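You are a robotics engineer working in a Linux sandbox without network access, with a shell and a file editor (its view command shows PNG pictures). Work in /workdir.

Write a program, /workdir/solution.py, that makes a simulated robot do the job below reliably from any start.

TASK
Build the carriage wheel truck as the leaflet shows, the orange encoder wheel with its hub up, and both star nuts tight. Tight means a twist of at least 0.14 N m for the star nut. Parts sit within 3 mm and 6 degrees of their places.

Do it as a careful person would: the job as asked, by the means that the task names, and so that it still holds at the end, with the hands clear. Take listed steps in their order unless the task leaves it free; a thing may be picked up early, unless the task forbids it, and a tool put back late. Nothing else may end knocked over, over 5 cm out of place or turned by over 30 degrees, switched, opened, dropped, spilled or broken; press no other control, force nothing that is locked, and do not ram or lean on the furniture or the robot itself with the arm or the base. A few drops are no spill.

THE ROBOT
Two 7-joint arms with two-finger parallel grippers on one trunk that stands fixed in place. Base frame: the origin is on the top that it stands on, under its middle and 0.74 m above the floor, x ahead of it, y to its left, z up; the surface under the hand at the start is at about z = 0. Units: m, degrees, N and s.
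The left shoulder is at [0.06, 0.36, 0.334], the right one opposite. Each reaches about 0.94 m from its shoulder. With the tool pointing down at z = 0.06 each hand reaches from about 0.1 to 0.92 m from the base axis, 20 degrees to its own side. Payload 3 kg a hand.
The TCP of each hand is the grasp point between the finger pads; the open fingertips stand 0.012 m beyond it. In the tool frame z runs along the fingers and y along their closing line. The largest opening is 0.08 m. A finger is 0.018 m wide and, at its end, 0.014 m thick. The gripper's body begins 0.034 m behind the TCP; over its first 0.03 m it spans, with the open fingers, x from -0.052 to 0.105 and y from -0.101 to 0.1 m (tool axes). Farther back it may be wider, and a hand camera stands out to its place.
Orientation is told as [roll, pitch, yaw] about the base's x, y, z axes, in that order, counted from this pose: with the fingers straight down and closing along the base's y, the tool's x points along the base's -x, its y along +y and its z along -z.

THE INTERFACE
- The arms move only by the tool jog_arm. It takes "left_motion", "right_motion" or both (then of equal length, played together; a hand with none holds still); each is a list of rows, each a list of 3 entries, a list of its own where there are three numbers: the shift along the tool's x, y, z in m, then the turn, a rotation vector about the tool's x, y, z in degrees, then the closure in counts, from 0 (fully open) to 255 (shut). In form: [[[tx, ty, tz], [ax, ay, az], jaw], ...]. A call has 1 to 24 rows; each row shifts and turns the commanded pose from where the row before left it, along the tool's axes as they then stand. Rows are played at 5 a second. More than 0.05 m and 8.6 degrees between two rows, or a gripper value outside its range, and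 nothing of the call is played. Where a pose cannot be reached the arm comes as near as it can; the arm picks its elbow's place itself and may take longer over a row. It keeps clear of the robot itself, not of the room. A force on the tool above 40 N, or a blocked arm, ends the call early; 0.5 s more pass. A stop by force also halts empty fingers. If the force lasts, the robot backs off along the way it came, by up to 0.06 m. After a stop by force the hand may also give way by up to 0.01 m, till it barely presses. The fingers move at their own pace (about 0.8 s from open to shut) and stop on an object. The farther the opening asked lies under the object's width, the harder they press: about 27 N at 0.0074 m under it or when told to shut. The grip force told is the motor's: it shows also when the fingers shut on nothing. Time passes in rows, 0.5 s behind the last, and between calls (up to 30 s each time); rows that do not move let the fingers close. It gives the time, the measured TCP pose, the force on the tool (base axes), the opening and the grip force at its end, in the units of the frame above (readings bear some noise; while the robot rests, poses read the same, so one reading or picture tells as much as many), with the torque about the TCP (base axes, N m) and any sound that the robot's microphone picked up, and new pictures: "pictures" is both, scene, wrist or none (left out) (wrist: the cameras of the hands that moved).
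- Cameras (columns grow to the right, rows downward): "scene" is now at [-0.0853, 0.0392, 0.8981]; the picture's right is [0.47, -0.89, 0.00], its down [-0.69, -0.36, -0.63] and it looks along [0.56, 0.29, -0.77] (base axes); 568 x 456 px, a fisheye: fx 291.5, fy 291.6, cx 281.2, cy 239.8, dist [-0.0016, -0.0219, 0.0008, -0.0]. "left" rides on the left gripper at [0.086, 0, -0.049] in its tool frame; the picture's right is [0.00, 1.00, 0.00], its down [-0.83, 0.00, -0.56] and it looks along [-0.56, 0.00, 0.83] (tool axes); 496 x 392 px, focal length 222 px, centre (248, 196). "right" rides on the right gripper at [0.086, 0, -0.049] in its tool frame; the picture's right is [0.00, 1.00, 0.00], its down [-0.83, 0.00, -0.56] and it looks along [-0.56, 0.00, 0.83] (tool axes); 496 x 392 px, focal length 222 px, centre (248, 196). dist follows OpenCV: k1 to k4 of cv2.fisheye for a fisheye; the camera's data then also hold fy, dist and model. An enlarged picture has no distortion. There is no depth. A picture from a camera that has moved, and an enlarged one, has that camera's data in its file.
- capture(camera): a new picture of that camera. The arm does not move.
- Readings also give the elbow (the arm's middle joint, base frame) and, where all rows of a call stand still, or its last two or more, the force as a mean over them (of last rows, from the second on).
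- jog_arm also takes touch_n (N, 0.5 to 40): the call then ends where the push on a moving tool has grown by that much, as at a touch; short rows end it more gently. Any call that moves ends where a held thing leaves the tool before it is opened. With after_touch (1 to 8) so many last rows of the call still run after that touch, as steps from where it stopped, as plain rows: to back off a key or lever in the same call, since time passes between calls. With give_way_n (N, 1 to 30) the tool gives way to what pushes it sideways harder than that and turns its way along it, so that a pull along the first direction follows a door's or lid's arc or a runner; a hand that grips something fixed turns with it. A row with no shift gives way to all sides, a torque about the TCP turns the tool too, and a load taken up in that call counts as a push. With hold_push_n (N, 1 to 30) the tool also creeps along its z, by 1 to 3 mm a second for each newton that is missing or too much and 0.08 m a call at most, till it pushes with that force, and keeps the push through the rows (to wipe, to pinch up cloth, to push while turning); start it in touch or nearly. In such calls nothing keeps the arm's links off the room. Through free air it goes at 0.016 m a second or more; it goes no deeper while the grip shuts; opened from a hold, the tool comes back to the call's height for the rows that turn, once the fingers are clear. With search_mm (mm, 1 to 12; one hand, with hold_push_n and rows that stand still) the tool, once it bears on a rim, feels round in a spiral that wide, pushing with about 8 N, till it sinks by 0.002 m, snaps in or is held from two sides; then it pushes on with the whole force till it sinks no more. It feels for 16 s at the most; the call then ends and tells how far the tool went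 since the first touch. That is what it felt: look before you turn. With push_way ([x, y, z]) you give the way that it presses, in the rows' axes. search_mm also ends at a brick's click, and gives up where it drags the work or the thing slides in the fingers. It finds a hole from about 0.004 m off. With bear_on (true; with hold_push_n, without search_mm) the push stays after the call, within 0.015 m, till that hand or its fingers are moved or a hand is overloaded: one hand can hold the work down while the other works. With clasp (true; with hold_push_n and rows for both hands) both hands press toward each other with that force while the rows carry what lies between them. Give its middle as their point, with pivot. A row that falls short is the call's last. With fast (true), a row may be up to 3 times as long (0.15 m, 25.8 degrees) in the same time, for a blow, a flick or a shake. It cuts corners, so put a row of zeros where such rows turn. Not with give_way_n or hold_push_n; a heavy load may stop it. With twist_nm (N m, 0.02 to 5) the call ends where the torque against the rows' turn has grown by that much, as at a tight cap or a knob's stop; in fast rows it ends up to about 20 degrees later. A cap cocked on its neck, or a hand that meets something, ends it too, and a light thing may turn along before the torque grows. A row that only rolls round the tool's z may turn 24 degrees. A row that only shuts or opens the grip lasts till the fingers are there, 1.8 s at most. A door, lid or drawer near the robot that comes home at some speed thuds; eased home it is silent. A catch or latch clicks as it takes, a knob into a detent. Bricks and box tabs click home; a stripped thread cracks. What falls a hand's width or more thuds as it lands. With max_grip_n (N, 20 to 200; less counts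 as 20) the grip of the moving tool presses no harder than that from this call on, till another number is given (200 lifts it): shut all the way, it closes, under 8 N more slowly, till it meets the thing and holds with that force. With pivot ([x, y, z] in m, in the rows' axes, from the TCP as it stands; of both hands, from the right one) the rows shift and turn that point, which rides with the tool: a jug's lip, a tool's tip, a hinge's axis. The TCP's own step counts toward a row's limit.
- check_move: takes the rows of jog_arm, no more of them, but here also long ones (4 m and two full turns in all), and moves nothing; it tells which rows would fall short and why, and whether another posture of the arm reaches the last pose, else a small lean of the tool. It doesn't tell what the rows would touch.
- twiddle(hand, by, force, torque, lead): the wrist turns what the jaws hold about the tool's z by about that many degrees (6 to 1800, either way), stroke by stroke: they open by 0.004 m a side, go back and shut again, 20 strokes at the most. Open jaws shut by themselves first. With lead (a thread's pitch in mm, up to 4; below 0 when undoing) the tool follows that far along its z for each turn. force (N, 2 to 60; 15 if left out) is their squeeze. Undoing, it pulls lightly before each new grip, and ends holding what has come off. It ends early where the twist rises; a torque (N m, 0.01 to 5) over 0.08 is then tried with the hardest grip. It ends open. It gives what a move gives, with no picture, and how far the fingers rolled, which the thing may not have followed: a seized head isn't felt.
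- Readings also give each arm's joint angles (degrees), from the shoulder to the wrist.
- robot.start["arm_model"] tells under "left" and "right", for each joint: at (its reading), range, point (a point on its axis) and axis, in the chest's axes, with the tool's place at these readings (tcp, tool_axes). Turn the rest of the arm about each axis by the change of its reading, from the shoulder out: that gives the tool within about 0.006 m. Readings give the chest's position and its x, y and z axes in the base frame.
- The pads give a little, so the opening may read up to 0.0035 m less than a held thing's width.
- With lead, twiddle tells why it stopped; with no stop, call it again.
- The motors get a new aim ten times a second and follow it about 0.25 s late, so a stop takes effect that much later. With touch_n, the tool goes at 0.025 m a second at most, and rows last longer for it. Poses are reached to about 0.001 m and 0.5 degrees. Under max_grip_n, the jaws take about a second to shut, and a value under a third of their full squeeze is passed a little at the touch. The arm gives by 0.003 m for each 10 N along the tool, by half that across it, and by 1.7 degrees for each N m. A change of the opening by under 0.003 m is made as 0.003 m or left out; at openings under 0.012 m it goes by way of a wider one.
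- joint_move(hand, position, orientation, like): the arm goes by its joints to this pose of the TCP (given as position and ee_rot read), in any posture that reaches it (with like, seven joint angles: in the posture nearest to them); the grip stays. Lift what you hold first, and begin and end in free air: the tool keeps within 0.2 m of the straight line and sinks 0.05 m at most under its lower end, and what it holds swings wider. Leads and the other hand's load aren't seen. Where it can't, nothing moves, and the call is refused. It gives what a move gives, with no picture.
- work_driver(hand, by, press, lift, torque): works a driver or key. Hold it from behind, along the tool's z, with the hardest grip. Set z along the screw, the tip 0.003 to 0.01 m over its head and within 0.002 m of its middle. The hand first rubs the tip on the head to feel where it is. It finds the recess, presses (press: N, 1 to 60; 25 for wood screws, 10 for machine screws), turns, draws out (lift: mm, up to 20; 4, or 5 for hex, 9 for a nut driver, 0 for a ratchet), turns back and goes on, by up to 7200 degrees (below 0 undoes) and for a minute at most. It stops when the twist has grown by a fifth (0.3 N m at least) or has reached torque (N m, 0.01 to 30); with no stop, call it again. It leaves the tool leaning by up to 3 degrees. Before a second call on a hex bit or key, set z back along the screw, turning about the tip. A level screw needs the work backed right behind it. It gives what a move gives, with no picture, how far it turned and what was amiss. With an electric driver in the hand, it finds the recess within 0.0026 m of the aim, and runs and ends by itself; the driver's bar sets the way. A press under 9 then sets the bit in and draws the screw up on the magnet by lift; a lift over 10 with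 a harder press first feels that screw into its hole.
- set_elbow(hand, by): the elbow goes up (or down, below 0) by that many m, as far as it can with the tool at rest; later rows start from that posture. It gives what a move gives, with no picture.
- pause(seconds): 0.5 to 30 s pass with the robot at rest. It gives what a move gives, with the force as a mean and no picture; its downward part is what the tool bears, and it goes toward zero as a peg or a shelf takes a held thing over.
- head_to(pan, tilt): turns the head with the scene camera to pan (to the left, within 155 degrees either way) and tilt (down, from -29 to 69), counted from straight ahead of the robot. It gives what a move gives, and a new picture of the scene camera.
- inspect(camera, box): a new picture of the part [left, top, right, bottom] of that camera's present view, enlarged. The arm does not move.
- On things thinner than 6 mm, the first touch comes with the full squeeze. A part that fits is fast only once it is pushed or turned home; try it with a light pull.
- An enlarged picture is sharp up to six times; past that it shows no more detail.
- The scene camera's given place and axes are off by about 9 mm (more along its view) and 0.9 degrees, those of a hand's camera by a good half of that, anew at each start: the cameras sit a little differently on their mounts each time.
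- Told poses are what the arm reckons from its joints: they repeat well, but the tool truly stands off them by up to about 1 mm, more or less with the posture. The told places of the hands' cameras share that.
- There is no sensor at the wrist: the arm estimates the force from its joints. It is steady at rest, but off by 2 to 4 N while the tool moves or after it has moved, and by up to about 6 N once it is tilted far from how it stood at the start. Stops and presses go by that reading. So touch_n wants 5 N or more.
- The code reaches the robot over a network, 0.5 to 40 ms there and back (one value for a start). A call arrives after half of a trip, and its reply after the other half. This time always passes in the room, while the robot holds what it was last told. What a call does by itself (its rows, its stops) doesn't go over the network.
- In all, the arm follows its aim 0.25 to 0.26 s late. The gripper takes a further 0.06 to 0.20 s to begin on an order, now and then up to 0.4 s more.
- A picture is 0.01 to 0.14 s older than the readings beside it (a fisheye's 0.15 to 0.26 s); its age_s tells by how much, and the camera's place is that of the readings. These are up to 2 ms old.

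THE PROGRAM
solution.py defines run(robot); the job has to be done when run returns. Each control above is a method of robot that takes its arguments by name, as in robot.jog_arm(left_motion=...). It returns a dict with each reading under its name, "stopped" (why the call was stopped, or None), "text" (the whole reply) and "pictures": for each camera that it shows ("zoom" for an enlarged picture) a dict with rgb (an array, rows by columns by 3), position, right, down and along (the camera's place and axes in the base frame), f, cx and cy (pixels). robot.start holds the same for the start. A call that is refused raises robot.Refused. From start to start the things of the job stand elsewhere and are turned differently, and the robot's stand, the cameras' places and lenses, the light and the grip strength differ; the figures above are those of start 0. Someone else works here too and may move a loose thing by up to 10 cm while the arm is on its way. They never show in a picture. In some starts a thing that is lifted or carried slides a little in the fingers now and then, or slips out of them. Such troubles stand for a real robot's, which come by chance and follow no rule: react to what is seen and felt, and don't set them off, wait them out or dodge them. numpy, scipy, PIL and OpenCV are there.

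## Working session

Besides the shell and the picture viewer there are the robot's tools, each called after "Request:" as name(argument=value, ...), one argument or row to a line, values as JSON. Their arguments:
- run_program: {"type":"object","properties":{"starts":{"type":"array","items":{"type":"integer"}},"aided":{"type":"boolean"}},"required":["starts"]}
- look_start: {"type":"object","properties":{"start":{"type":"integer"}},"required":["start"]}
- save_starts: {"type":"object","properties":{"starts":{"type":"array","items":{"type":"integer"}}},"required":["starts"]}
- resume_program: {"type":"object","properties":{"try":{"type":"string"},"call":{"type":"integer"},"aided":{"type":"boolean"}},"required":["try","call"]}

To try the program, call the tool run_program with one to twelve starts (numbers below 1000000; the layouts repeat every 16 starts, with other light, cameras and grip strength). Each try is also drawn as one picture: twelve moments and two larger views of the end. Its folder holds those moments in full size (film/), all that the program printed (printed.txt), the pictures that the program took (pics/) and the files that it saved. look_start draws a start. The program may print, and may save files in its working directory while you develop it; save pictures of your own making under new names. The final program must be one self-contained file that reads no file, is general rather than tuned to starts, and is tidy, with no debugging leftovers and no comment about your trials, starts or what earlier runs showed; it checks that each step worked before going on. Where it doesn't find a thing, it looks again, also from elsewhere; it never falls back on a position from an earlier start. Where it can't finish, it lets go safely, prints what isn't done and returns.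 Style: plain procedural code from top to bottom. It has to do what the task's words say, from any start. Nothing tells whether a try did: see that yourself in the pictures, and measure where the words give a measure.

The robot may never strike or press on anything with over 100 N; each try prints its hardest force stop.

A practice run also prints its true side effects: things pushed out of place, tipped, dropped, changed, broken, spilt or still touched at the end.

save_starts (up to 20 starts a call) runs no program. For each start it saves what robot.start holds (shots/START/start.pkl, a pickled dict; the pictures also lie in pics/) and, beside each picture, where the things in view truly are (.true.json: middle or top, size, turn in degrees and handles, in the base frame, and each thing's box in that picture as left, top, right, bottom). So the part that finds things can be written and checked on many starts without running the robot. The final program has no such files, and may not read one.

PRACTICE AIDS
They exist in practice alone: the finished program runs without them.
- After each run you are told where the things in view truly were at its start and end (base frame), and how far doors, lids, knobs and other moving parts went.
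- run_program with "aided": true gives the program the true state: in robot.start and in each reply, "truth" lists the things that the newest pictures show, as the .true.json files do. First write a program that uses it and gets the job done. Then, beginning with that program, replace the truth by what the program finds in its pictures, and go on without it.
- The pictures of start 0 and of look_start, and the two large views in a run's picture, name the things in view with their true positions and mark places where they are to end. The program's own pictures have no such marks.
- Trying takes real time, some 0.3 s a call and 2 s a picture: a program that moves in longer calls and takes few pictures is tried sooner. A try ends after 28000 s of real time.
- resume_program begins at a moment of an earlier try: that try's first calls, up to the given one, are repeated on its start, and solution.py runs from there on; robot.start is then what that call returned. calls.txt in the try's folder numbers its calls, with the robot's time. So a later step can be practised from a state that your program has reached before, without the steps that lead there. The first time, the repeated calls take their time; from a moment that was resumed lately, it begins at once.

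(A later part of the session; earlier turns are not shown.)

```bash
cd /workdir/dev; cat p6_plan.py p7_look.py
```

```text
# ---------------------------------------------------------------- keeping clear of things

def pillar(xy, radius, top):
    """Points on the top and the side of an upright cylinder."""
    rings = [(r, top) for r in np.arange(radius, 0, -0.008)] + [(radius, z) for z in np.arange(top, 0, -0.012)[1:]]
    return np.vstack([arc_edge(r, z, "", count=max(6, int(r / 0.0012)), centre=xy)[0] for r, z in rings])


def sheet(place, axes, half_x, half_y, spacing=0.009):
    x, y = np.meshgrid(*[np.linspace(-half, half, int(2 * half / spacing) + 2) for half in (half_x, half_y)])
    return place + np.stack([x.ravel(), y.ravel()], 1) @ axes[:, :2].T


def part_points(kind, place, yaw):
    shape = KINDS[kind]
    if kind == "bar":
        return sheet(place + shape["height"] * UP, turn([0, 0, yaw]), *shape["half"])
    return pillar(place, shape["half"][0], place[2] + shape["height"])


def seat_place(seat):
    """Where the underside of a part belongs."""
    place, yaw = WORLD["plate"]
    return place + turn([0, 0, yaw]) @ [seat["stud"] * STUD_OFFSET, 0, seat["z"]]


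def support(place):
    """The height of the top on which a loose part would lie at a place."""
    if WORLD["plate"] is None:
        return 0.0
    x, y, _ = np.abs((place - WORLD["plate"][0]) @ turn([0, 0, WORLD["plate"][1]]))
    tops = [PLATE_TOP if x < 0.12 and y < 0.04 else 0.0]
    for seat in WORLD["seats"]:
        on_wheel = seat["kind"] == "wheel" and apart(place, seat_place(seat)) < 0.026
        on_bar = seat["kind"] == "bar" and x < 0.098 and y < 0.013
        if seat["filled"] and (on_wheel or on_bar):
            tops.append(seat["z"] + KINDS[seat["kind"]]["height"])
    return max(tops)


def obstacles(but=None):
    """Points on everything that stands on the table. With a part: all but that part and what it lies on."""
    points = [pillar((0, 0), 0.05, 0.06), sheet(np.array([0.015, 0, 0.1]), np.eye(3), 0.05, 0.025)]
    points += [part_points(part["kind"], part["place"], part["yaw"]) for part in WORLD["loose"] if part is not but]
    if WORLD["leaflet"] is not None:
        edge, axes = WORLD["leaflet"][0], turn([0, 0, WORLD["leaflet"][1]])
        for slope in (-1, 1):
            middle = edge + axes @ [0.092 + 0.052 * slope, 0, 0.135]
            points.append(sheet(middle, axes @ turn([0, 70 * slope, 0]), 0.145, 0.22, 0.014))
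    if WORLD["plate"] is not None:
        place, yaw = WORLD["plate"]
        points.append(sheet(place + PLATE_TOP * UP, turn([0, 0, yaw]), 0.12, 0.04))
        points += [pillar(seat_place(dict(stud=stud, z=0)), 0.004, STUD_TOP if stud else PIN_TOP) for stud in (-1, 0, 1)]
        points += [part_points(seat["kind"], seat_place(seat), yaw) for seat in WORLD["seats"] if seat["filled"]]
    points = np.vstack(points)
    return points[points[:, 2] > but["place"][2] + 0.002] if but else points


def hand_boxes(opening):
    """Low and high corners, in the tool frame, of boxes round the fingers, body, camera and wrist."""
    y = opening / 2
    return np.array([[[-0.010, y, -0.008], [0.010, y + 0.013, 0.012]], [[-0.010, -y - 0.013, -0.008], [0.010, -y, 0.012]],
                     [[-0.012, y, -0.036], [0.012, y + 0.026, -0.008]], [[-0.012, -y - 0.026, -0.036], [0.012, -y, -0.008]],
                     [[-0.028, -0.105, -0.17], [0.028, 0.105, -0.034]], [[-0.055, -0.022, -0.10], [0.108, 0.022, -0.044]],
                     [[-0.055, -0.055, -0.30], [0.055, 0.055, -0.10]]])


def gap(points, boxes):
    outside = np.maximum(0, np.maximum(boxes[:, None, 0] - points, points - boxes[:, None, 1]))
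    return np.sqrt((outside ** 2).sum(-1).min(initial=1.0))


def clearance(poses, opening, points, held=None):
    """The least distance from the hand, and from what it holds, to the points."""
    boxes, least = hand_boxes(opening), 1.0
    for pose in poses:
        near = (points[np.hypot(*(points[:, :2] - pose[:2]).T) < 0.25] - pose[:3]) @ tool_axes(*pose[3:])
        least = min(least, gap(near, boxes))
        if held:
            corners = kind_corners(held["kind"], 0, np.eye(3))
            least = min(least, gap((near - held["place"]) @ held["axes"], corners[None, [0, -1]]))
    return least


def alike(poses, pose):
    return (np.abs(poses - pose) < [0.05, 0.05, 1, 25, 8]).all(-1)


def shun(hand, pose):
    """Notes that a pose did not work, so that others are preferred from now on."""
    ARMS[hand]["shunned"] = np.vstack([ARMS[hand]["shunned"], pose])


def strain(hand, pose):
    """How awkward a pose is for an arm: 0 is easy, infinity is out of reach."""
    fingers = tool_axes(*pose[3:])[:, 2]
    flange = pose[:3] - 0.21 * fingers
    reach = flange - [0.06, 0.36 * SIDE[hand], 0.333]
    wrist = np.hypot(reach @ fingers, np.linalg.norm(np.cross(reach, fingers)) - 0.088)
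    angle, other_arm = wound(hand, pose, pose[3]), apart(flange, (0.06, -0.36 * SIDE[hand]))
    if not (0.16 < wrist < 0.68 and -200 < angle < 110 and other_arm > 0.14):
        return np.inf
    crowding = 40 * max(0, 0.215 - wrist) + 15 * max(0, 0.3 - other_arm)
    return crowding + wrist + ((angle + 25) / 130) ** 2 + pose[4] / 20 + 1.5 * alike(ARMS[hand]["shunned"], pose).sum()


def find_way(robot, hand, goals):
    """A clear way to the first goal from which the arm can go on through the others, or None."""
    arm, goal = ARMS[hand], goals[0]
    start, points = arm["pose"], obstacles()

    def middle(pose):
        return hub(hand, max(TRAVEL_Z, goal[2]), pose[3] - heading(hand, pose) + hub(hand, 0)[3], pose[4])

    for way in ([goal], [middle(goal), goal], [middle(start), middle(goal), goal]):
        if clearance(steps(start, way, 0.02, 10), arm["opening"], points, arm["held"]) > 0.005:
            rows = rows_through(hand, steps(start, way + goals[1:], 1.0, 45))
            try:
                text = robot.check_move(**{hand + "_motion": rows})["text"]
            except robot.Refused:
                continue
            if "short" not in text:
                return way
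            if "no clear posture" in text:
                break
    return None


def first(entry):
    return entry[0]


def rank(hand, options, opening, points, least=0.002):
    """Cost and poses of the options whose poses are clear of the points, the best first."""
    ranked = []
    for poses in options:
        cost = max(strain(hand, pose) for pose in poses)
        if cost < np.inf:
            room = clearance(steps(poses[0], poses, 0.025, 15), opening, points)
            if room > least:
                ranked.append((cost + 2 * max(0, 1 - room / 0.025) ** 2 + 4 * max(0, 1 - room / 0.01), poses))
    return sorted(ranked, key=first)


def go_to_best(robot, hand, ranked):
    """Goes to the first pose of the best option that the arm can follow. Returns that option, or None."""
    ranked = list(ranked)
    for _ in range(min(len(ranked), 50)):
        _, poses = ranked.pop(0)
        way = find_way(robot, hand, poses)
        if way:
            move(robot, hand, *way)
            return poses
        shun(hand, poses[-1])
        ranked = sorted(((cost + 1.5 * alike(other[-1], poses[-1]), other) for cost, other in ranked), key=first)
    return None


def yaws_at(hand, place, period=None, phase=0.0):
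    """The yaws that the wrist allows at a place: every 15 degrees, or those that repeat a phase."""
    middle = heading(hand, place) - 45 * SIDE[hand]
    if period is None:
        return middle + np.arange(-150, 151, 15)
    nearest = middle + wrap(phase - middle, period)
    return [yaw for yaw in nearest + period * np.arange(-1, 2) if abs(yaw - middle) < 156]


# ---------------------------------------------------------------- looking for things

def take_stock(top):
    """Replaces what is known of the loose parts by what a top view shows."""
    sure, eye = cv2.erode(top["seen"].astype(np.uint8), np.ones((41, 41)), borderValue=0), top["eye"]

    def in_line(place, z):
        """Where the line of sight through a part with its underside here meets one with its underside at z."""
        return at(eye + (place - eye) * (eye[2] - 0.01 - z) / (eye[2] - 0.01 - place[2]), z)

    def covered(part):
        ends = [-0.08, 0, 0.08] if part["kind"] == "bar" else [0]
        points = in_line(part["place"], 0) + np.outer(ends, turn([0, 0, part["yaw"]])[:, 0])
        pixels = ((points[:, :2] - top["corner"]) * 1000).astype(int)
        return ((pixels >= 0) & (pixels < sure.shape)).all() and sure[tuple(pixels.T)].all()

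    def mounted(part):
        return any(seat["filled"] and seat["kind"] == part["kind"] and
                   apart(in_line(part["place"], seat["z"]), seat_place(seat)) < KINDS[seat["kind"]]["half"][0] + 0.005
                   for seat in WORLD["seats"])

    found = []
    for part in find_parts(top):
        if part["place"][0] > -0.02 and not mounted(part) and not behind_leaflet(WORLD["leaflet"], eye, part["place"]):
            places = [in_line(part["place"], z) for z in (0.062, 0.042, PLATE_TOP, 0.0)]
            part["place"] = next(place for place in places if support(place) > place[2] - 0.001)
            if part["place"][2] == 0 or part["kind"] in WORLD["dropped"]:
                found.append(part)
    WORLD["loose"] = found + [old for old in WORLD["loose"] if not covered(old) and not any(
        new["kind"] == old["kind"] and apart(new["place"], old["place"]) < 0.02 for new in found)]
    return found


def survey(robot):
    """Looks over the whole table with the head camera."""
    for hand in ARMS:
        park(robot, hand)

    def head_view(picture):
        return dict({key: picture[key] for key in ("rgb", "f", "cx", "cy", "dist") if key in picture},
                    place=np.array(picture["position"]) + WORLD["head_error"],
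                    axes=np.array([picture["right"], picture["down"], picture["along"]]).T)

    whole, views = head_view(note(robot.head_to(pan=0, tilt=66))["pictures"]["scene"]), []
    for xs in ((-0.08, 0.3), (0.24, 0.66)):
        for ys in ((-0.6, -0.16), (-0.22, 0.22), (0.16, 0.6)):
            pixels = project(whole, [(x, y, 0) for x in xs for y in ys]).clip(0, whole["rgb"].shape[1::-1])
            box = [int(edge) for edge in (*pixels.min(0), *pixels.max(0))]
            views.append(head_view(robot.inspect(camera="scene", box=box)["pictures"]["zoom"]))
    top = top_view(views, -0.06, 0.68, -0.58, 0.58)
    WORLD["leaflet"] = find_leaflet(top) or WORLD["leaflet"]
    for place, yaw in plates_in(top):
        move_plate(place, yaw, 0.012)
    take_stock(top)


def plates_in(top):
    return [plate for plate in find_plates(top) if not behind_leaflet(WORLD["leaflet"], top["eye"], plate[0])]


def move_plate(place, yaw, tolerance=0.0):
    """Notes where the plate is, keeping the names of its ends."""
    if WORLD["plate"] is None:
        WORLD["plate"] = place, yaw
    else:
        old_place, old_yaw = WORLD["plate"]
        if apart(place, old_place) + 0.002 * abs(wrap(yaw - old_yaw, 180)) >= tolerance:
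            WORLD["plate"] = place, old_yaw + wrap(yaw - old_yaw, 180)


def look_down(robot, hand, spot):
    """Looks round a spot from high above it, with a hand camera. Returns the parts that it shows."""
    x, y = spot[:2]
    options = [[pose_of((x, y, z), yaw, lean)] for z in (0.22, 0.3) for lean in (15, 30) for yaw in yaws_at(hand, spot)]
    if not go_to_best(robot, hand, rank(hand, options, 0.08, obstacles())):
        return []
    settle(robot)
    shun(hand, ARMS[hand]["pose"])
    views = [hand_view(robot, hand), hand_view(robot, hand, box_corners(0.1, 0.1, 0, 0.02) + [x, y, 0])]
    top = top_view(views, max(-0.06, x - 0.3), x + 0.3, max(-0.6, y - 0.3), min(0.6, y + 0.3))
    for place, yaw in plates_in(top):
        move_plate(place, yaw, 0.02)
    return take_stock(top)


def look_about(robot, is_found):
    """Looks with the hand cameras, also where the arms hide the table from the head, until a thing is found."""
    for spot in ((0.34, 0.47), (0.34, -0.47), (0.2, -0.1), (0.2, 0.1), (0.42, 0.25), (0.42, -0.25)):
        if not is_found():
            hand = "left" if spot[1] > 0 else "right"
            use(robot, hand)
            look_down(robot, hand, spot)


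def plate_views(hand):
    """Poses with the camera over the plate, and the whole plate in its picture."""
    place, plate_yaw = WORLD["plate"]
    options = []
    for skew, lean, z in [(s, lean, z) for s in (0, -20, 20, -45, 45) for lean in (0, 15, 30) for z in (0.135, 0.17)]:
        for yaw in yaws_at(hand, place, 180, plate_yaw + 90 + skew):
            axes = tool_axes(yaw, lean)
            eye = place - turn([0, 0, yaw])[:, 0] * (0.033 - 0.002 * lean)
            pose = pose_of(at(eye - axes @ ARMS[hand]["mount"][0], z), yaw, lean)
            options.append((strain(hand, pose) + abs(skew) / 15 + 10 * z, [pose]))
    return sorted((option for option in options if option[0] < np.inf), key=first)


def see_plate(robot, hand):
    """Goes over the plate and measures where it is."""
    for _ in range(4):
        if not go_to_best(robot, hand, plate_views(hand)):
            raise Trouble("the plate is out of reach")
        settle(robot)
        old, yaw = WORLD["plate"]
        view = hand_view(robot, hand, box_corners(0.125, 0.045, 0, 0.014) @ turn([0, 0, yaw]).T + old, 12)
        patches = find_plates(top_view([view], old[0] - 0.2, old[0] + 0.2, old[1] - 0.2, old[1] + 0.2))
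        for place, yaw in [(old, yaw)] + patches:
            place, axes, _ = fit_pose([(view, plate_model(rough=True))], place, turn([0, 0, yaw]),
                                      [0.01, 0.01, 1e-5, 1e-4, 1e-4, 3], (20, 8))
            place, axes, _ = fit_pose([(view, plate_model())], at(place, 0.0), axes,
                                      [0.005, 0.005, 0.001, 1e-4, 1e-4, 2], (6, 3, 3))
            ends, sides = (edge_share(view, plate_model(ends, not ends), place, axes) for ends in (True, False))
            if ends > 0.15 and sides > 0.25:
                move_plate(place, bearing(axes[:, 0]))
                if apart(place, old) < 0.012:
                    return
                break
        else:
            shun(hand, ARMS[hand]["pose"])
            patches = [patch for patch in patches if apart(patch[0], old) < 0.15]
            if patches:
                move_plate(*patches[0])
            else:
                look_down(robot, hand, old)
    raise Trouble("the plate could not be measured")


def plate_stays(robot, hand):
    """Whether the plate's edges are still where they were measured."""
    place, yaw = WORLD["plate"]
    return fit_pose([(hand_view(robot, hand), plate_model(rough=True))], place, turn([0, 0, yaw]),
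                    [0.002, 0.002, 0.001, 1e-4, 1e-4, 0.5], (5, 3))[2] > 0.25


def see_part(robot, hand, part, reach):
    """Measures an upright part that is within reach of its known place. Tells whether it is there."""
    kind, place, model = part["kind"], part["place"], KINDS[part["kind"]]["model"]
    view = hand_view(robot, hand, kind_corners(kind, place, turn([0, 0, part["yaw"]])), 6 + 1000 * reach)
    spins = {"nut": np.arange(0, 51, 5.7), "bar": np.arange(-3, 3.1, 0.5)}.get(kind, [0])
    pixels = int(np.clip(reach * view["f"] / np.linalg.norm(place - view["place"]), 4, 90))
    start, axes = slide_onto_edges(view, model, [(place, turn([0, 0, part["yaw"] + spin])) for spin in spins], pixels)
    start = view["place"] + (start - view["place"]) * (place - view["place"])[2] / (start - view["place"])[2]
    place, axes, share = fit_pose([(view, model)], start, axes, [0.003, 0.003, 0.0004, 1e-4, 1e-4, 4], (12, 6, 3, 3))
    if share > 0.45:
        part.update(place=place, yaw=bearing(axes[:, 0]))
    return share > 0.45


def forget(part):
    WORLD["loose"] = [other for other in WORLD["loose"] if other is not part]


def see_again(robot, hand, part):
    """Looks at a loose part and its surroundings from above. Tells whether it is still about there."""
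    (x, y, _), span = part["place"], 0.2 if part["kind"] == "bar" else 0.13
    found = take_stock(top_view([hand_view(robot, hand)], x - span, x + span, y - span, y + span))
    forget(part)
    for new in found:
        if new["kind"] == part["kind"] and apart(new["place"], (x, y)) < 0.025:
            forget(new)
            part.update(new)
            break
    if not see_part(robot, hand, part, 0.01):
        return False
    WORLD["loose"].append(part)
    return True


def see_held(robot, hand):
    """Measures how the part sits in the fingers. Tells whether that could be made out."""
    arm, held = ARMS[hand], ARMS[hand]["held"]
    check_grip(hand)
    shape = KINDS[held["kind"]]
    corners = kind_corners(held["kind"], held["place"], held["axes"])
    view = hand_view(robot, hand, corners @ arm["axes"].T + arm["place"], 12)
    view.update(place=arm["mount"][0], axes=arm["mount"][1], tool=(np.zeros(3), np.eye(3), arm["opening"]))
    sight, middle = (view, shape["model"]), (0, 0, shape["height"] / 2)
    spin = 3 if held["kind"] == "nut" else 0.5
    place, axes, share = fit_pose([sight], held["place"], held["axes"], [0.0005, 0.001, 0.0005, 0.1, 0.5, spin], (8, 4, 3), middle)
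    if share < 0.8 * held["share"]:
        centre = held["place"] + held["axes"] @ middle
        trials = [(centre + depth * (centre - view["place"]) - turn([0, tilt, 0]) @ held["axes"] @ middle,
                   turn([0, tilt, 0]) @ held["axes"]) for tilt in range(-24, 25, 3) for depth in np.arange(-0.06, 0.1, 0.02)]
        slid = fit_pose([sight], *slide_onto_edges(*sight, trials, 70), [0.002, 0.001, 0.002, 0.1, 3, spin], (10, 6, 3, 3), middle)
        place, axes, share = max((place, axes, share), slid, key=lambda fit: fit[2])
    if share > 0.4:
        held.update(place=place, axes=axes, share=share)
    return share > 0.4


def check_grip(hand):
    kind = ARMS[hand]["held"]["kind"]
    if not fits_fingers(hand, kind):
        raise Trouble(f"the {kind} is not in the fingers")


def upright_lean(held):
    """The lean of the tool at which the held part is upright."""
    return np.degrees(np.arctan2(held["axes"][0, 2], -held["axes"][2, 2]))


def see_seat(robot, hand, seat):
    """How far above its seat a part is on its stud, or None if it is not there."""
    see_plate(robot, hand)
    place, yaw = seat_place(seat), WORLD["plate"][1]
    corners = kind_corners(seat["kind"], place, turn([0, 0, yaw]))
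    view = hand_view(robot, hand, np.vstack([corners, corners + (STUD_TOP - seat["z"]) * UP]), 6)
    spins = np.arange(0, 51, 8.5) if seat["kind"] == "nut" else [0]
    fits = [fit_pose([(view, KINDS[seat["kind"]]["model"])], place + z * UP, turn([0, 0, yaw + spin]),
                     [0.0004, 0.0004, 0.001, 0.3, 0.3, 4], (6, 3))
            for z in np.arange(0, STUD_TOP - seat["z"] + 0.002, 0.002) for spin in spins]
    best, _, share = max(fits, key=lambda fit: fit[2] - 2 * (fit[0][2] - place[2]))
    return best[2] - place[2] if share > 0.35 else None
```

```bash
cd /workdir/dev; cat p8_job.py; cat x_log.py; cat x_drop.py; cat mkd.sh d.sh
```

```text
# ---------------------------------------------------------------- picking and placing

def grasp_height(kind, lean):
    """The TCP's height over a part's underside, with the fingertips just clear."""
    return KINDS[kind]["shelf"] + 0.002 + 0.012 * np.cos(np.radians(lean)) + 0.009 * abs(np.sin(np.radians(lean)))


def open_width(kind):
    return KINDS[kind]["width"] + 0.012


def seat_cost(hand, seat, lean):
    """How awkward it would be for a hand with this lean to put a part on."""
    place = seat_place(seat)
    yaws = yaws_at(hand, place, 180 if seat["kind"] == "bar" else None, WORLD["plate"][1])
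    strains = [strain(hand, pose_of(at(place, max(place[2] + 0.017, 0.047)), yaw, lean)) for yaw in yaws]
    return min(strains + [8])


def grasp_options(hand, part, seat, points, least):
    """Ranked ways to take a part: above it, where it is measured, and round it."""
    kind, ranked = part["kind"], []
    for lean in (0, 15) if kind == "bar" else (0, 15, 30, 45):
        yaws = yaws_at(hand, part["place"], 180 if kind == "bar" else None, part["yaw"])
        grasps = [pose_of(part["place"] + grasp_height(kind, lean) * UP, yaw, lean) for yaw in yaws]
        options = [[raised(backed(grasp, 0.06), TRAVEL_Z + part["place"][2]), backed(grasp, 0.06), grasp] for grasp in grasps]
        later = seat_cost(hand, seat, lean)
        ranked += [(cost + later, poses) for cost, poses in rank(hand, options, open_width(kind), points, least)]
    return sorted(ranked, key=first)


def slide_goals(part, seat, points):
    """Nearby spots to which the bar can slide freely, and where a hand fits round it."""
    low, box = points[points[:, 2] < 0.03] * [1, 1, 0], kind_corners("bar", 0, np.eye(3))[None, [0, -1]]
    start = pose_of(at(part["place"], 0), part["yaw"])

    def room(pose):
        return gap((low - pose[:3]) @ turn([0, 0, pose[3]]), box)

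    grid = np.arange(-0.24, 0.25, 0.02)
    ways = [pose_of((x, y, 0), spin) for x in grid for y in grid for spin in range(-45, 46, 15)]
    least = min(0.012, room(start) - 0.001)
    for way in sorted(ways, key=lambda way: np.linalg.norm(way[:4] * [1, 1, 0, 0.002])):
        goal = start + way
        if room(goal) > 0.015 and clearance([raised(goal, 0.014), raised(goal, 0.014) + pose_of((0, 0, 0), 180)], 0.038, points) > 0.015:
            if min(room(pose) for pose in steps(start, [goal], 0.015, 8)) > least:
                moved = dict(part, place=goal[:3], yaw=goal[3])
                if any(cost < 4 for hand in ARMS for cost, _ in grasp_options(hand, moved, seat, points, 0.022)):
                    yield way


def slide_bar(robot, part, seat):
    """Slides the bar under the fingertips, out of a place that is too narrow for the hand."""
    points, choices = obstacles(but=part), []
    for count, way in zip(range(25), slide_goals(part, seat, points)):
        for hand in ARMS:
            presses = [pose_of(at(part["place"], 0.008 + grasp_height("bar", lean)), yaw, lean)
                       for lean in (0, 15, 30) for yaw in yaws_at(hand, part["place"], 180, part["yaw"] + 90)]
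            options = [[raised(press), press, press + way] for press in presses]
            choices += [(cost + 0.05 * count + 0.3 * ARMS[hand]["parked"], hand, poses)
                        for cost, poses in rank(hand, options, 0.06, points, 0.006)]
    for hand in sorted(ARMS, key=lambda hand: min([cost for cost, side, _ in choices if side == hand] + [np.inf])):
        ranked = sorted(((cost, poses) for cost, side, poses in choices if side == hand), key=first)
        if not ranked:
            continue
        use(robot, hand)
        set_jaws(robot, hand, 0.06)
        poses = go_to_best(robot, hand, ranked)
        if poses:
            settle(robot)
            start = pose_of(at(part["place"], 0), part["yaw"])
            if not see_again(robot, hand, part) or apart(part["place"], start) > 0.02:
                return
            error = pose_of(at(part["place"] - start[:3], 0), wrap(part["yaw"] - start[3], 180))
            move(robot, hand, raised(poses[1] + error, poses[1][2] + 0.008))
            shift(robot, hand, -0.014 * UP, touch_n=7)
            arm = ARMS[hand]
            path = steps(arm["pose"], [raised(poses[2], arm["pose"][2])], max(0.004, apart(poses[2], arm["pose"]) / 23), 3)
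            jog(robot, hand, rows_through(hand, path), hold_push_n=12, push_way=(-UP @ arm["axes"]).tolist())
            part.update(place=at(arm["place"], 0), yaw=part["yaw"] + arm["pose"][3] - (poses[1] + error)[3])
            move(robot, hand, raised(arm["pose"]))
            return
    raise Trouble("the bar cannot be slid clear")


def wanted(kind):
    return sum(seat["kind"] == kind and not seat["filled"] for seat in WORLD["seats"])


def likely_parts(kind):
    """The loose parts of a kind, no more of them than are still wanted."""
    return sorted((part for part in WORLD["loose"] if part["kind"] == kind), key=lambda part: -part["score"])[:wanted(kind)]


def go_over_part(robot, seat):
    """Takes a hand over a part for this seat. Returns the hand, the part and the poses that take it.

    A part that has fallen onto the plate goes first, before anything covers it.
    """
    kind = seat["kind"]
    for _ in range(3):
        if not likely_parts(kind):
            survey(robot)
        look_about(robot, lambda: likely_parts(kind))
        choices = []
        for part in likely_parts(kind):
            for hand in ARMS:
                ranked = grasp_options(hand, part, seat, obstacles(but=part), 0.012 if kind == "bar" else 0.002)
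                if ranked:
                    cost = ranked[0][0] + 0.3 * ARMS[hand]["parked"] - 20 * (part["place"][2] > 0.005)
                    choices.append((cost, hand, part, ranked))
        for _, hand, part, ranked in sorted(choices, key=first):
            use(robot, hand)
            set_jaws(robot, hand, open_width(kind))
            poses = go_to_best(robot, hand, ranked)
            if poses:
                return hand, part, poses
        if kind != "bar" or not likely_parts(kind):
            break
        slide_bar(robot, likely_parts(kind)[0], seat)
    WORLD["loose"] = [part for part in WORLD["loose"] if part["kind"] != kind]
    raise Trouble(f"no {kind} was found in reach")


def pick(robot, seat):
    """Picks up a part for this seat. Returns the hand that holds it."""
    kind = seat["kind"]
    for _ in range(4):
        hand, part, (above, _, grasp) = go_over_part(robot, seat)
        settle(robot)
        height = grasp_height(kind, grasp[4]) * UP
        if not see_again(robot, hand, part):
            shun(hand, grasp)
        elif np.linalg.norm(part["place"] + height - grasp[:3]) < 0.025:
            yaw = grasp[3] + wrap(part["yaw"] - grasp[3], 180) * (kind == "bar")
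            grasp = pose_of(part["place"] + height, yaw, grasp[4])
            if rank(hand, [[backed(grasp, 0.06), grasp]], open_width(kind), obstacles(but=part)):
                break
    else:
        raise Trouble(f"no {kind} was where it had been seen")
    arm = ARMS[hand]
    move(robot, hand, backed(grasp, 0.06), backed(grasp, 0.035))
    settle(robot)
    if not see_part(robot, hand, part, 0.003):
        raise Trouble(f"the {kind} is no longer there")
    grasp[:3] = part["place"] + height
    aim(robot, hand, np.zeros(3), backed(grasp, 0.035)[:3], 0.0006)
    shift(robot, hand, grasp[:3] - arm["place"], touch_n=9)
    if arm["place"][2] > grasp[2] + 0.003:
        raise Trouble(f"the fingers did not get round the {kind}")
    grip(robot, hand, kind, 200)
    forget(part)
    spin = part["yaw"] if kind == "nut" else arm["pose"][3]
    arm["held"] = dict(kind=kind, place=(part["place"] - arm["place"]) @ arm["axes"] * [1, 0, 1],
                       axes=arm["axes"].T @ turn([0, 0, spin]), share=0.6)
    if not see_held(robot, hand):
        raise Trouble(f"the {kind} is not gripped as it should be")
    near_post = kind == "bar" and apart(grasp, (0, 0)) < 0.2
    away = pose_of(part["place"] / np.linalg.norm(part["place"]) * 0.025 * near_post, 0)
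    move(robot, hand, backed(grasp, 0.03) + away, above + away)
    return hand


def holding_pose(held, place, yaw):
    """The pose that holds the part upright with its underside at a place."""
    lean = upright_lean(held)
    return pose_of(place - tool_axes(yaw, lean) @ held["place"], yaw, lean)


def seat_options(hand, seat):
    """Ranked ways to put the held part on: above the stud, and as far down as the hand's body lets it go."""
    held, place = ARMS[hand]["held"], seat_place(seat)
    skew = bearing(tool_axes(0, upright_lean(held)) @ held["axes"][:, 0])
    options = []
    for yaw in yaws_at(hand, place, 180 if seat["kind"] == "bar" else None, WORLD["plate"][1] - skew):
        down = holding_pose(held, place + 0.003 * UP, yaw)
        options.append([raised(down), raised(down, max(down[2], STUD_TOP - 0.029))])
    return rank(hand, options, ARMS[hand]["opening"] + 0.006, obstacles())


def underside(hand):
    arm = ARMS[hand]
    return arm["place"] + arm["axes"] @ arm["held"]["place"]


def hover(robot, hand, place, yaw):
    """Holds the part upright and still at a place, however it has come to sit in the fingers."""
    held = ARMS[hand]["held"]
    for attempt in range(4):
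        before = held["place"], upright_lean(held)
        settle(robot)
        if not see_held(robot, hand):
            break
        if attempt and np.linalg.norm(held["place"] - before[0]) < 0.002 and abs(upright_lean(held) - before[1]) < 2:
            return
        if held["kind"] == "bar":
            yaw += wrap(WORLD["plate"][1] - bearing(tool_axes(yaw, upright_lean(held)) @ held["axes"][:, 0]), 180)
        move(robot, hand, holding_pose(held, place, yaw))
    raise Trouble(f"the {held['kind']} has slid too far in the fingers")


def lower(robot, hand, z):
    """Lowers the tool to a height, with light pushes for as long as they get it farther."""
    arm, before = ARMS[hand], np.inf
    while z + 0.001 < arm["place"][2] < before - 0.0007:
        before = arm["place"][2]
        shift(robot, hand, (z - before) * UP, touch_n=10)


def thread_on(robot, hand, seat, wary):
    """Brings the held part down over its stud. Where it meets the tip, it tries beside that spot.

    wary: first make sure that the plate has not been moved.
    """
    arm, held = ARMS[hand], ARMS[hand]["held"]
    poses = go_to_best(robot, hand, seat_options(hand, seat))
    if not poses:
        raise Trouble("the stud is out of reach with this grip")
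    tip = seat_place(dict(seat, z=PIN_TOP if seat["kind"] == "encoder" else STUD_TOP))
    for offset in ((0, 0), (1, 0), (-1, 0), (0.5, 1), (-0.5, -1), (-0.5, 1), (0.5, -1), (2, 0), (-2, 0)):
        hover(robot, hand, tip + 0.008 * UP, poses[0][3])
        if wary and not plate_stays(robot, hand):
            return False
        if seat["kind"] == "bar":
            level_bar(robot, hand)
        aim(robot, hand, held["place"], tip + turn([0, 0, poses[0][3]]) @ (0.0015 * at(offset, 2)), 0.0003)
        lean = upright_lean(held)
        lower(robot, hand, arm["place"][2] - 0.010)
        settle(robot)
        seen = see_held(robot, hand)
        if seen and underside(hand)[2] < tip[2] - 0.004 and abs(upright_lean(held) - lean) < 3:
            if seat["kind"] != "nut":
                lower(robot, hand, poses[1][2])
            return True
        shift(robot, hand, 0.014 * UP)
    return False


def level_bar(robot, hand):
    """Turns the held bar level and along the plate by small corrections."""
    arm = ARMS[hand]
    for _ in range(5):
        along = arm["axes"] @ arm["held"]["axes"][:, 0]
        miss = wrap(WORLD["plate"][1] - bearing(along), 180) * UP + np.degrees(along[2]) * np.cross(UP, along)
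        if abs(miss[2]) < 0.2 and np.hypot(*miss[:2]) < 0.6:
            break
        jog(robot, hand, [[[0, 0, 0], (0.7 * np.clip(miss, -4, 4) @ arm["axes"]).tolist(), arm["jaw"]]])
        settle(robot)


def let_go(robot, hand):
    """Opens the fingers a little and rises."""
    arm = ARMS[hand]
    set_jaws(robot, hand, KINDS[arm["held"]["kind"]]["width"] + 0.008)
    arm["held"] = None
    move(robot, hand, raised(arm["pose"]))


def put_on(robot, hand, seat):
    """Puts the held part on its stud."""
    for attempt in range(3):
        before = seat_place(seat)
        see_plate(robot, hand)
        check_grip(hand)
        if thread_on(robot, hand, seat, attempt == 0 or apart(before, seat_place(seat)) > 0.004):
            let_go(robot, hand)
            seat["filled"] = True
            return
        move(robot, hand, raised(ARMS[hand]["pose"]))
    raise Trouble(f"the {seat['kind']} does not go on")


def put_down(robot, hand):
    """Stands the held part on a free spot of the table."""
    arm, held, points = ARMS[hand], ARMS[hand]["held"], obstacles()
    size = KINDS[held["kind"]]["half"][0]
    spots = [np.array([x, y, 0]) for x in np.arange(0.15, 0.5, 0.03) for y in np.arange(-0.3, 0.31, 0.03)]
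    spots.sort(key=lambda spot: apart(spot, (0.33, 0.05 * SIDE[hand])) * 0.25
               - min(0.08, np.hypot(*(points[:, :2] - spot[:2]).T).min() - size))
    for spot in spots[:12]:
        options = [holding_pose(held, spot, yaw) for yaw in yaws_at(hand, spot)]
        options = [[raised(pose), pose] for pose in options if clearance([pose], 0.08, points, held) > 0.008]
        poses = go_to_best(robot, hand, rank(hand, options, open_width(held["kind"]), points))
        if poses:
            move(robot, hand, raised(poses[1], poses[1][2] + 0.02))
            shift(robot, hand, -0.026 * UP, touch_n=7)
            WORLD["loose"].append(dict(kind=held["kind"], place=spot, score=2.0, yaw=bearing(arm["axes"] @ held["axes"][:, 0])))
            return let_go(robot, hand)
    raise Trouble("there is no free spot")


def recover(robot):
    """After trouble: nothing in the fingers, and the hands above everything."""
    settle(robot)
    for hand, arm in ARMS.items():
        if not arm["parked"]:
            held = arm["held"]
            if held and (arm["opening"] < 0.004 or underside(hand)[2] < support(underside(hand)) + 0.004):
                WORLD["lost"], arm["held"] = (hand, arm["place"]), None
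                WORLD["dropped"].add(held["kind"])
                set_jaws(robot, hand, open_width(held["kind"]))
            if arm["place"][2] < TRAVEL_Z - 0.005:
                move(robot, hand, raised(backed(arm["pose"], 0.06 * (arm["place"][2] < 0.04))))
            if arm["held"]:
                put_down(robot, hand)


def find_lost(robot, seat):
    """Looks for a part that has left the fingers: on its stud, round about, and over the whole table."""
    (hand, spot), kind = WORLD["lost"], seat["kind"]
    WORLD["lost"] = None
    use(robot, hand)
    if apart(spot, seat_place(seat)) < 0.03 and see_seat(robot, hand, seat) is not None:
        seat["filled"] = True
        return
    for _ in range(2):
        look_down(robot, hand, spot)
        if len(likely_parts(kind)) == wanted(kind):
            return
    survey(robot)


def seat_height(robot, hand, seat):
    """How far above its seat a part is. One that two looks do not show on its stud counts as lost."""
    for _ in range(2):
        height = see_seat(robot, hand, seat)
        if height is not None:
            return height
        shun(hand, ARMS[hand]["pose"])
    seat["filled"], WORLD["lost"] = False, (hand, seat_place(seat))
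    WORLD["dropped"].add(seat["kind"])
    raise Trouble(f"the {seat['kind']} is not on its stud")


# ---------------------------------------------------------------- the nuts
# The wrist's torque reading is too rough to tell 0.14 N m, so the grip sets the twist: at NUT_GRIP the
# pads slip over the star's points at over twice that. A nut that no longer follows the fingers is tight.

NUT_GRIP = 26
STAR = 360 / 7


def turning_options(hand, seat):
    """Ranked ways to turn a nut: above it, and round it at the start and the end of a stroke.

    A stroke is an odd number of half points, so a picture tells whether the star has followed it.
    """
    place, points, ranked = seat_place(seat), obstacles(), []
    for lean in (0, 15, 30):
        starts = [pose_of(place + grasp_height("nut", lean) * UP, yaw, lean) for yaw in yaws_at(hand, place)]
        for stroke in (2.5 * STAR, 1.5 * STAR, 0.5 * STAR):
            options = [[raised(start), start, start - pose_of((0, 0, 0), stroke)] for start in starts]
            ranked += [(cost + 150 / stroke, poses) for cost, poses in rank(hand, options, open_width("nut"), points)]
    return sorted(ranked, key=first)


def go_over_nut(robot, seat):
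    """Takes a hand over a nut. Returns the hand, the nut's height over its seat, and the poses that turn it."""
    costs = {hand: min([cost for cost, _ in turning_options(hand, seat)] + [99]) for hand in ARMS}
    for hand in sorted(ARMS, key=lambda hand: costs[hand] + 0.3 * ARMS[hand]["parked"]):
        use(robot, hand)
        set_jaws(robot, hand, open_width("nut"))
        height = seat_height(robot, hand, seat)
        poses = go_to_best(robot, hand, turning_options(hand, seat))
        if poses:
            return hand, height, poses
    raise Trouble("the nut is out of reach")


def turn_nut(robot, hand, stroke):
    """One clockwise stroke, which follows the thread down."""
    arm = ARMS[hand]
    if not grip(robot, hand, "nut", NUT_GRIP):
        set_jaws(robot, hand, open_width("nut"))
        raise Trouble("the nut is not between the fingers")
    count = int(np.ceil(stroke / 8.5))
    step = -UP @ arm["axes"] * stroke / count
    turned = jog(robot, hand, [[(step / 360 * PITCH).tolist(), step.tolist(), arm["jaw"]]] * count)
    set_jaws(robot, hand, open_width("nut"))
    if not turned:
        raise Trouble("a stroke was stopped")


def tighten(robot, seat):
    """Runs a nut down its stud until it is tight. Returns the hand that did it."""
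    hand, height, (_, start, end) = go_over_nut(robot, seat)
    stroke = start[3] - end[3]
    move(robot, hand, raised(start, start[2] + height + 0.02))
    settle(robot)
    aim(robot, hand, np.zeros(3), start[:3] + (height + 0.018) * UP, 0.0004)
    if not shift(robot, hand, -0.018 * UP, touch_n=9):
        raise Trouble("the fingers did not get round the nut")
    yaw = None
    for _ in range(int((height / PITCH + 3) * 360 / stroke)):
        settle(robot)
        nut = dict(kind="nut", place=seat_place(seat) + height * UP, yaw=0.0)
        if not see_part(robot, hand, nut, 0.003):
            raise Trouble("the nut is not to be seen")
        if yaw is not None and abs(wrap(nut["yaw"] - yaw, STAR)) < 6:
            move(robot, hand, raised(ARMS[hand]["pose"]))
            return hand
        turn_nut(robot, hand, stroke)
        yaw, height = nut["yaw"], max(0.0, height - stroke / 360 * PITCH)
        move(robot, hand, raised(start, start[2] + height))
    raise Trouble("the nut does not get tight")


# ---------------------------------------------------------------- the job

def set_up(robot):
    """What is known at the outset: the arms, and the seats in the leaflet's order."""
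    for hand in SIDE:
        ARMS[hand] = dict(jaw=0, held=None, parked=False, calibrated=False, shunned=np.zeros((0, 5)),
                          mount=(CAMERA_PLACE, CAMERA_AXES), lens=robot.start["pictures"][hand])
    layers = [("spacer", 0.014), ("wheel", 0.024), ("spacer", 0.042)]
    seats = [(kind, stud, z) for kind, z in layers for stud in (-1, 1)]
    seats += [("encoder", 0, 0.026), ("bar", 0, 0.052), ("nut", -1, 0.062), ("nut", 1, 0.062)]
    WORLD.update(plate=None, leaflet=None, loose=[], lost=None, dropped=set(), head_error=np.zeros(3),
                 seats=[dict(kind=kind, stud=stud, z=z, filled=False, done=False) for kind, stud, z in seats])
    note(robot.start)


def clear_view(robot):
    """Takes the arms from where they start to their sides of the table."""
    for hand in sorted(ARMS, key=lambda hand: -SIDE[hand] * ARMS[hand]["place"][1]):
        high = raised(ARMS[hand]["pose"], 0.4)
        move(robot, hand, high, pose_of((min(high[0], 0.5), *high[1:3]), *high[3:]), park_pose(hand))
        ARMS[hand]["parked"] = True


def find_things(robot):
    """Finds the plate and the parts, and corrects the head camera's findings by the plate."""
    WORLD["plate"] = None
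    survey(robot)
    by_head = WORLD["plate"]
    look_about(robot, lambda: WORLD["plate"])
    if WORLD["plate"] is None:
        raise Trouble("the plate was not found")
    hand = "left" if WORLD["plate"][0][1] > 0 else "right"
    use(robot, hand)
    see_plate(robot, hand)
    if by_head and apart(WORLD["plate"][0], by_head[0]) < 0.04:
        error = WORLD["head_error"] = at(WORLD["plate"][0] - by_head[0], 0.0)
        WORLD["leaflet"] = WORLD["leaflet"] and (WORLD["leaflet"][0] + error, WORLD["leaflet"][1])
        for part in WORLD["loose"]:
            part["place"] = part["place"] + error


def fill(robot, seat):
    """Puts one part in its place, and makes sure that it is down."""
    if WORLD["lost"]:
        find_lost(robot, seat)
    if not seat["filled"]:
        put_on(robot, pick(robot, seat), seat)
    hand = tighten(robot, seat) if seat["kind"] == "nut" else min(ARMS, key=lambda hand: ARMS[hand]["parked"])
    if seat_height(robot, hand, seat) > (0.002 if seat["kind"] == "nut" else 0.005):
        raise Trouble(f"the {seat['kind']} is not down")
    seat["done"] = True


def withdraw(robot):
    """Leaves the hands empty and clear of the work."""
    recover(robot)
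    for hand in ARMS:
        park(robot, hand)


def persist(robot, step, *arguments):
    """Does a step, clearing up and trying anew after trouble. Tells whether it was done."""
    for attempt in range(10):
        try:
            if attempt:
                recover(robot)
            step(robot, *arguments)
            return True
        except (Trouble, robot.Refused) as trouble:
            print(f"Trouble: {trouble}.")
            for hand, arm in ARMS.items():
                shun(hand, arm["pose"])
    return False


def run(robot):
    set_up(robot)
    if persist(robot, clear_view) and persist(robot, find_things):
        for seat in WORLD["seats"]:
            if not persist(robot, fill, seat):
                break
    if not persist(robot, withdraw):
        for hand, arm in ARMS.items():
            if arm["held"]:
                lower(robot, hand, 0.015)
                set_jaws(robot, hand, open_width(arm["held"]["kind"]))
                shift(robot, hand, 0.09 * UP)
    missing = [seat["kind"] for seat in WORLD["seats"] if not seat["done"]]
    print("Not done: " + ", ".join(missing) + "." if missing else "The truck is built and both star nuts are tight.")


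import pickle,functools,traceback,time,builtins,re
np.set_printoptions(suppress=True,precision=2,linewidth=220)
LOG=[];CTX=[];DBG=[];ST=dict(t=0,checks=0,truth=[],calls=0)
def dbg(*a): DBG.append('%6.1f #%d '%(ST['t'],ST['calls'])+'  '*len(CTX)+' '.join(str(x) for x in a))
def print(*a):
    dbg('>>>',*a)
    builtins.print('%.0f'%ST['t'],*a)
def _ctx(name,after=None,quiet=False):
    f=globals()[name]
    def g(*a,**k):
        if not quiet: dbg(name,*[x if isinstance(x,str) else (x.get('kind'),x.get('stud','')) for x in a if isinstance(x,(str,dict)) and (isinstance(x,str) or 'kind' in x)])
        CTX.append(name)
        try: r=f(*a,**k)
        finally: CTX.pop()
        if after: after(r,*a,**k)
        return r
    globals()[name]=g
def _pose(p): return '[%.1f %.1f %.1f y%.1f l%.1f]'%(*(p[:3]*1000),*p[3:])
_note=note
def note(r):
    ST['t']=r.get('time_s',ST['t']);ST['truth']=r.get('truth') or ST['truth']
    ex=[l for l in r['text'].split('\n') if l and not l.startswith(('left_','right_','chest','head pan','time_s','truth','stops so far')) and 'joints allow' not in l and 'picture' not in l]
    r2=_note(r)
    if ex or r.get('stopped'):
        dbg('!!',r.get('stopped') if r.get('stopped') and not any(r['stopped'] in e for e in ex) else '',[e[:230].replace("; the commanded pose now lies on the row's line, as far along as the tool got",'') for e in ex],[(_pose(a['pose']),a['opening'],r[h+'_force']) for h,a in ARMS.items() if not a['parked']])
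    ST['last']=r
    for h in ARMS: ST['low']=min(ST.get('low',9),r[h+'_elbow'][2])
    return r2
_hv=hand_view
def hand_view(robot,hand,*a,**k):
    v=_hv(robot,hand,*a,**k);arm=ARMS[hand]
    LOG.append(dict(v,tag='/'.join(CTX[-2:]),h=hand,t=ST['t'],mount=arm['mount'],held=arm['held'] and dict(arm['held']),plate=WORLD['plate'],fits=[]));v['id']=len(LOG)-1
    return v
_fp=fit_pose
def fit_pose(sights,*a,**k):
    r=_fp(sights,*a,**k)
    if 'id' in sights[0][0]: LOG[sights[0][0]['id']]['fits'].append(r)
    return r
def _sh(): return 'v%d sh %s'%(len(LOG)-1,' '.join('%.2f'%f[2] for f in LOG[-1]['fits'][-2:]))
for n in ('survey','look_about','pick','put_on','put_down','recover','tighten','look_down','find_lost','fill','let_go','thread_on'): _ctx(n)
_ctx('take_stock',lambda r,*a:dbg('stock',len(LOG)-1,' '.join('%s(%.0f,%.0f)%.1f'%(p['kind'][:3],*(p['place'][:2]*1000),p['score']) for p in r)),True)
_ctx('calibrate',lambda r,rb,h:dbg('calibrated',h,(ARMS[h]['mount'][0]-CAMERA_PLACE)*1000,turn_vector(ARMS[h]['mount'][1]@CAMERA_AXES.T),_sh()),True)
_ctx('see_plate',lambda r,rb,h:dbg('plate',h,WORLD['plate'][0]*1000,'%.2f'%WORLD['plate'][1],_sh()),True)
_ctx('see_part',lambda r,rb,h,p,*a:dbg('part',r,p['kind'],p['place']*1000,'%.1f'%p['yaw'],_sh()),True)
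_ctx('see_held',lambda r,rb,h:dbg('held',r,ARMS[h]['held']['place']*1000,'lean %.1f'%upright_lean(ARMS[h]['held']),'skew %.2f'%bearing(tool_axes(0,upright_lean(ARMS[h]['held']))@ARMS[h]['held']['axes'][:,0]),'w',ARMS[h]['opening'],_sh()),True)
_ctx('see_seat',lambda r,rb,h,s:dbg('seat',s['kind'],None if r is None else '%.2f'%(r*1000),'v%d sh %.2f'%(len(LOG)-1,max(f[2] for f in LOG[-1]['fits']))),True)
_ctx('go_to_best',lambda r,rb,h,k:dbg('goto',h,r and _pose(r[-1]),'of',len(k),'checks',ST['checks'],'elbows',[np.round(np.array(ST['last'][x+'_elbow'])*100).astype(int).tolist() for x in ARMS]),True)
_ctx('plate_stays',lambda r,rb,h:dbg('stays',r,(LOG[-1]['fits'][-1][0]-WORLD['plate'][0])@tool_axes(ARMS[h]['pose'][3])*1000,_sh()),True)
_ctx('lower',lambda r,rb,h,z:dbg('lowered',_pose(ARMS[h]['pose']),'to %.1f'%(z*1e3)),True)
_ctx('slide_bar',lambda r,rb,p,s:dbg('slid to',p['place']*1000,p['yaw']))
_ctx('aim',lambda r,rb,h,p,t,tol:dbg('aim',(ARMS[h]['place']+ARMS[h]['axes']@p-t)*1000),True)
class _R:
    def __init__(s,r): s.r=r;s.start=r.start;s.Refused=r.Refused
    def __getattr__(s,n):
        f=getattr(s.r,n)
        def g(**k):
            r=f(**k);ST['calls']+=1
            if n=='twiddle': dbg('twiddle',_pose(ARMS[k['hand']]['pose']),'->',r[k['hand']+'_position'],r[k['hand']+'_moment'])
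            if n=='check_move':
                ST['checks']+=1
                if 'short' in r['text'] and VERBOSE: dbg('chk',r['text'][:230])
            return r
        return g
VERBOSE=False
_run=run
def run(robot):
    t0=time.time()
    try: _run(_R(robot))
    except Exception: DBG.append(traceback.format_exc());raise
    finally:
        builtins.print('real %.0f cpu %.0f pics %d checks %d calls %d elbow %.2f'%(time.time()-t0,time.process_time(),len(LOG),ST['checks'],ST['calls'],ST.get('low',9)))
        for v in LOG: v['rgb']=cv2.imencode('.jpg',v['rgb'],[1,97,cv2.IMWRITE_JPEG_SAMPLING_FACTOR,cv2.IMWRITE_JPEG_SAMPLING_FACTOR_444])[1]
        pickle.dump(LOG,open('log.pkl','wb'));open('dbg.txt','w').write('\n'.join(DBG)+'\n')


# fault injection: lets go of the held part now and then
import random
_jog=jog;_pick=pick;DROP=dict(left=None,n=0)
def pick(robot,seat):
    h=_pick(robot,seat)
    if 'rng' not in DROP: DROP['rng']=random.Random(int(robot.start['left_position'][0]*1e4)+SEED)
    DROP['left']=DROP['rng'].randint(1,ROWS) if DROP['rng'].random()<PDROP and DROP['n']<MAXDROP else None
    return h
def jog(robot,hand,rows,**o):
    a=ARMS[hand]
    if a['held'] and DROP['left'] is not None and a['jaw']==255:
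        if DROP['left']<=len(rows):
            _jog(robot,hand,rows[:DROP['left']],**o);DROP['left']=None;DROP['n']+=1
            w=int(255*(1-(a['opening']+0.005)/0.08));p=a['pose']
            _jog(robot,hand,[[[0,0,0],[0,0,0],w]]*4);_jog(robot,hand,[[[0,0,0],[0,0,0],255]])
            k=a['held']['kind'];q=(p[:3]-WORLD['plate'][0])@turn([0,0,WORLD['plate'][1]])
            T=[t for t in robot.capture(camera='scene').get('truth',[])+robot.capture(camera=hand).get('truth',[]) if k in t['name'] and (k!='wheel' or 'groo' in t['name'])]
            T={tuple(t['centre']):t for t in T}.values()
            t=min(T,key=lambda t:apart(t['centre'],p)+any(s['filled'] and np.linalg.norm(seat_place(s)+KINDS[s['kind']]['height']/2*UP-t['centre'])<.004 for s in WORLD['seats']),default=None)
            print('DROP %s at plate(%.0f,%.0f,%.0f) ->'%(k,*(q*1e3)),t and (np.round((np.array(t['centre'])-WORLD['plate'][0])@turn([0,0,WORLD['plate'][1]])*1e3).astype(int).tolist(),'tilt',t['tilt']))
            return False
        DROP['left']-=len(rows)
    return _jog(robot,hand,rows,**o)
def tighten(robot,seat): return min(ARMS,key=lambda h:ARMS[h]['parked'])
_shh=seat_height
def seat_height(robot,hand,seat):
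    r=_shh(robot,hand,seat)
    return 0 if seat['kind']=='nut' else r
#!/bin/bash
cd /workdir/dev; cat p1_head.py p2_geom.py p3_fit.py p3m_models.py p4_find.py p5_arm.py p6_plan.py p7_look.py p8_job.py > prod.py; cat prod.py x_log.py "$@" > ../solution.py; python3 -m pyflakes prod.py 2>/dev/null; python3 -c "import ast;ast.parse(open('/workdir/solution.py').read())"; wc -l prod.py
#!/bin/bash
# d.sh run start [from to]
f=/workdir/runs/$(printf %03d $1)_start$2/dbg.txt
grep -v "!!  \['stops so far: [0-9]*, the hardest at [0-9]* N'\]" $f | awk -v a=${3:-0} -v b=${4:-1e9} '$1+0>=a && $1+0<=b || $1 !~ /^[0-9]/' | sed 's/  */ /g; s/the force on the tool changed by as much as was asked/TOUCH/; s/stopped in row/row/' | cut -c1-${W:-200}
```

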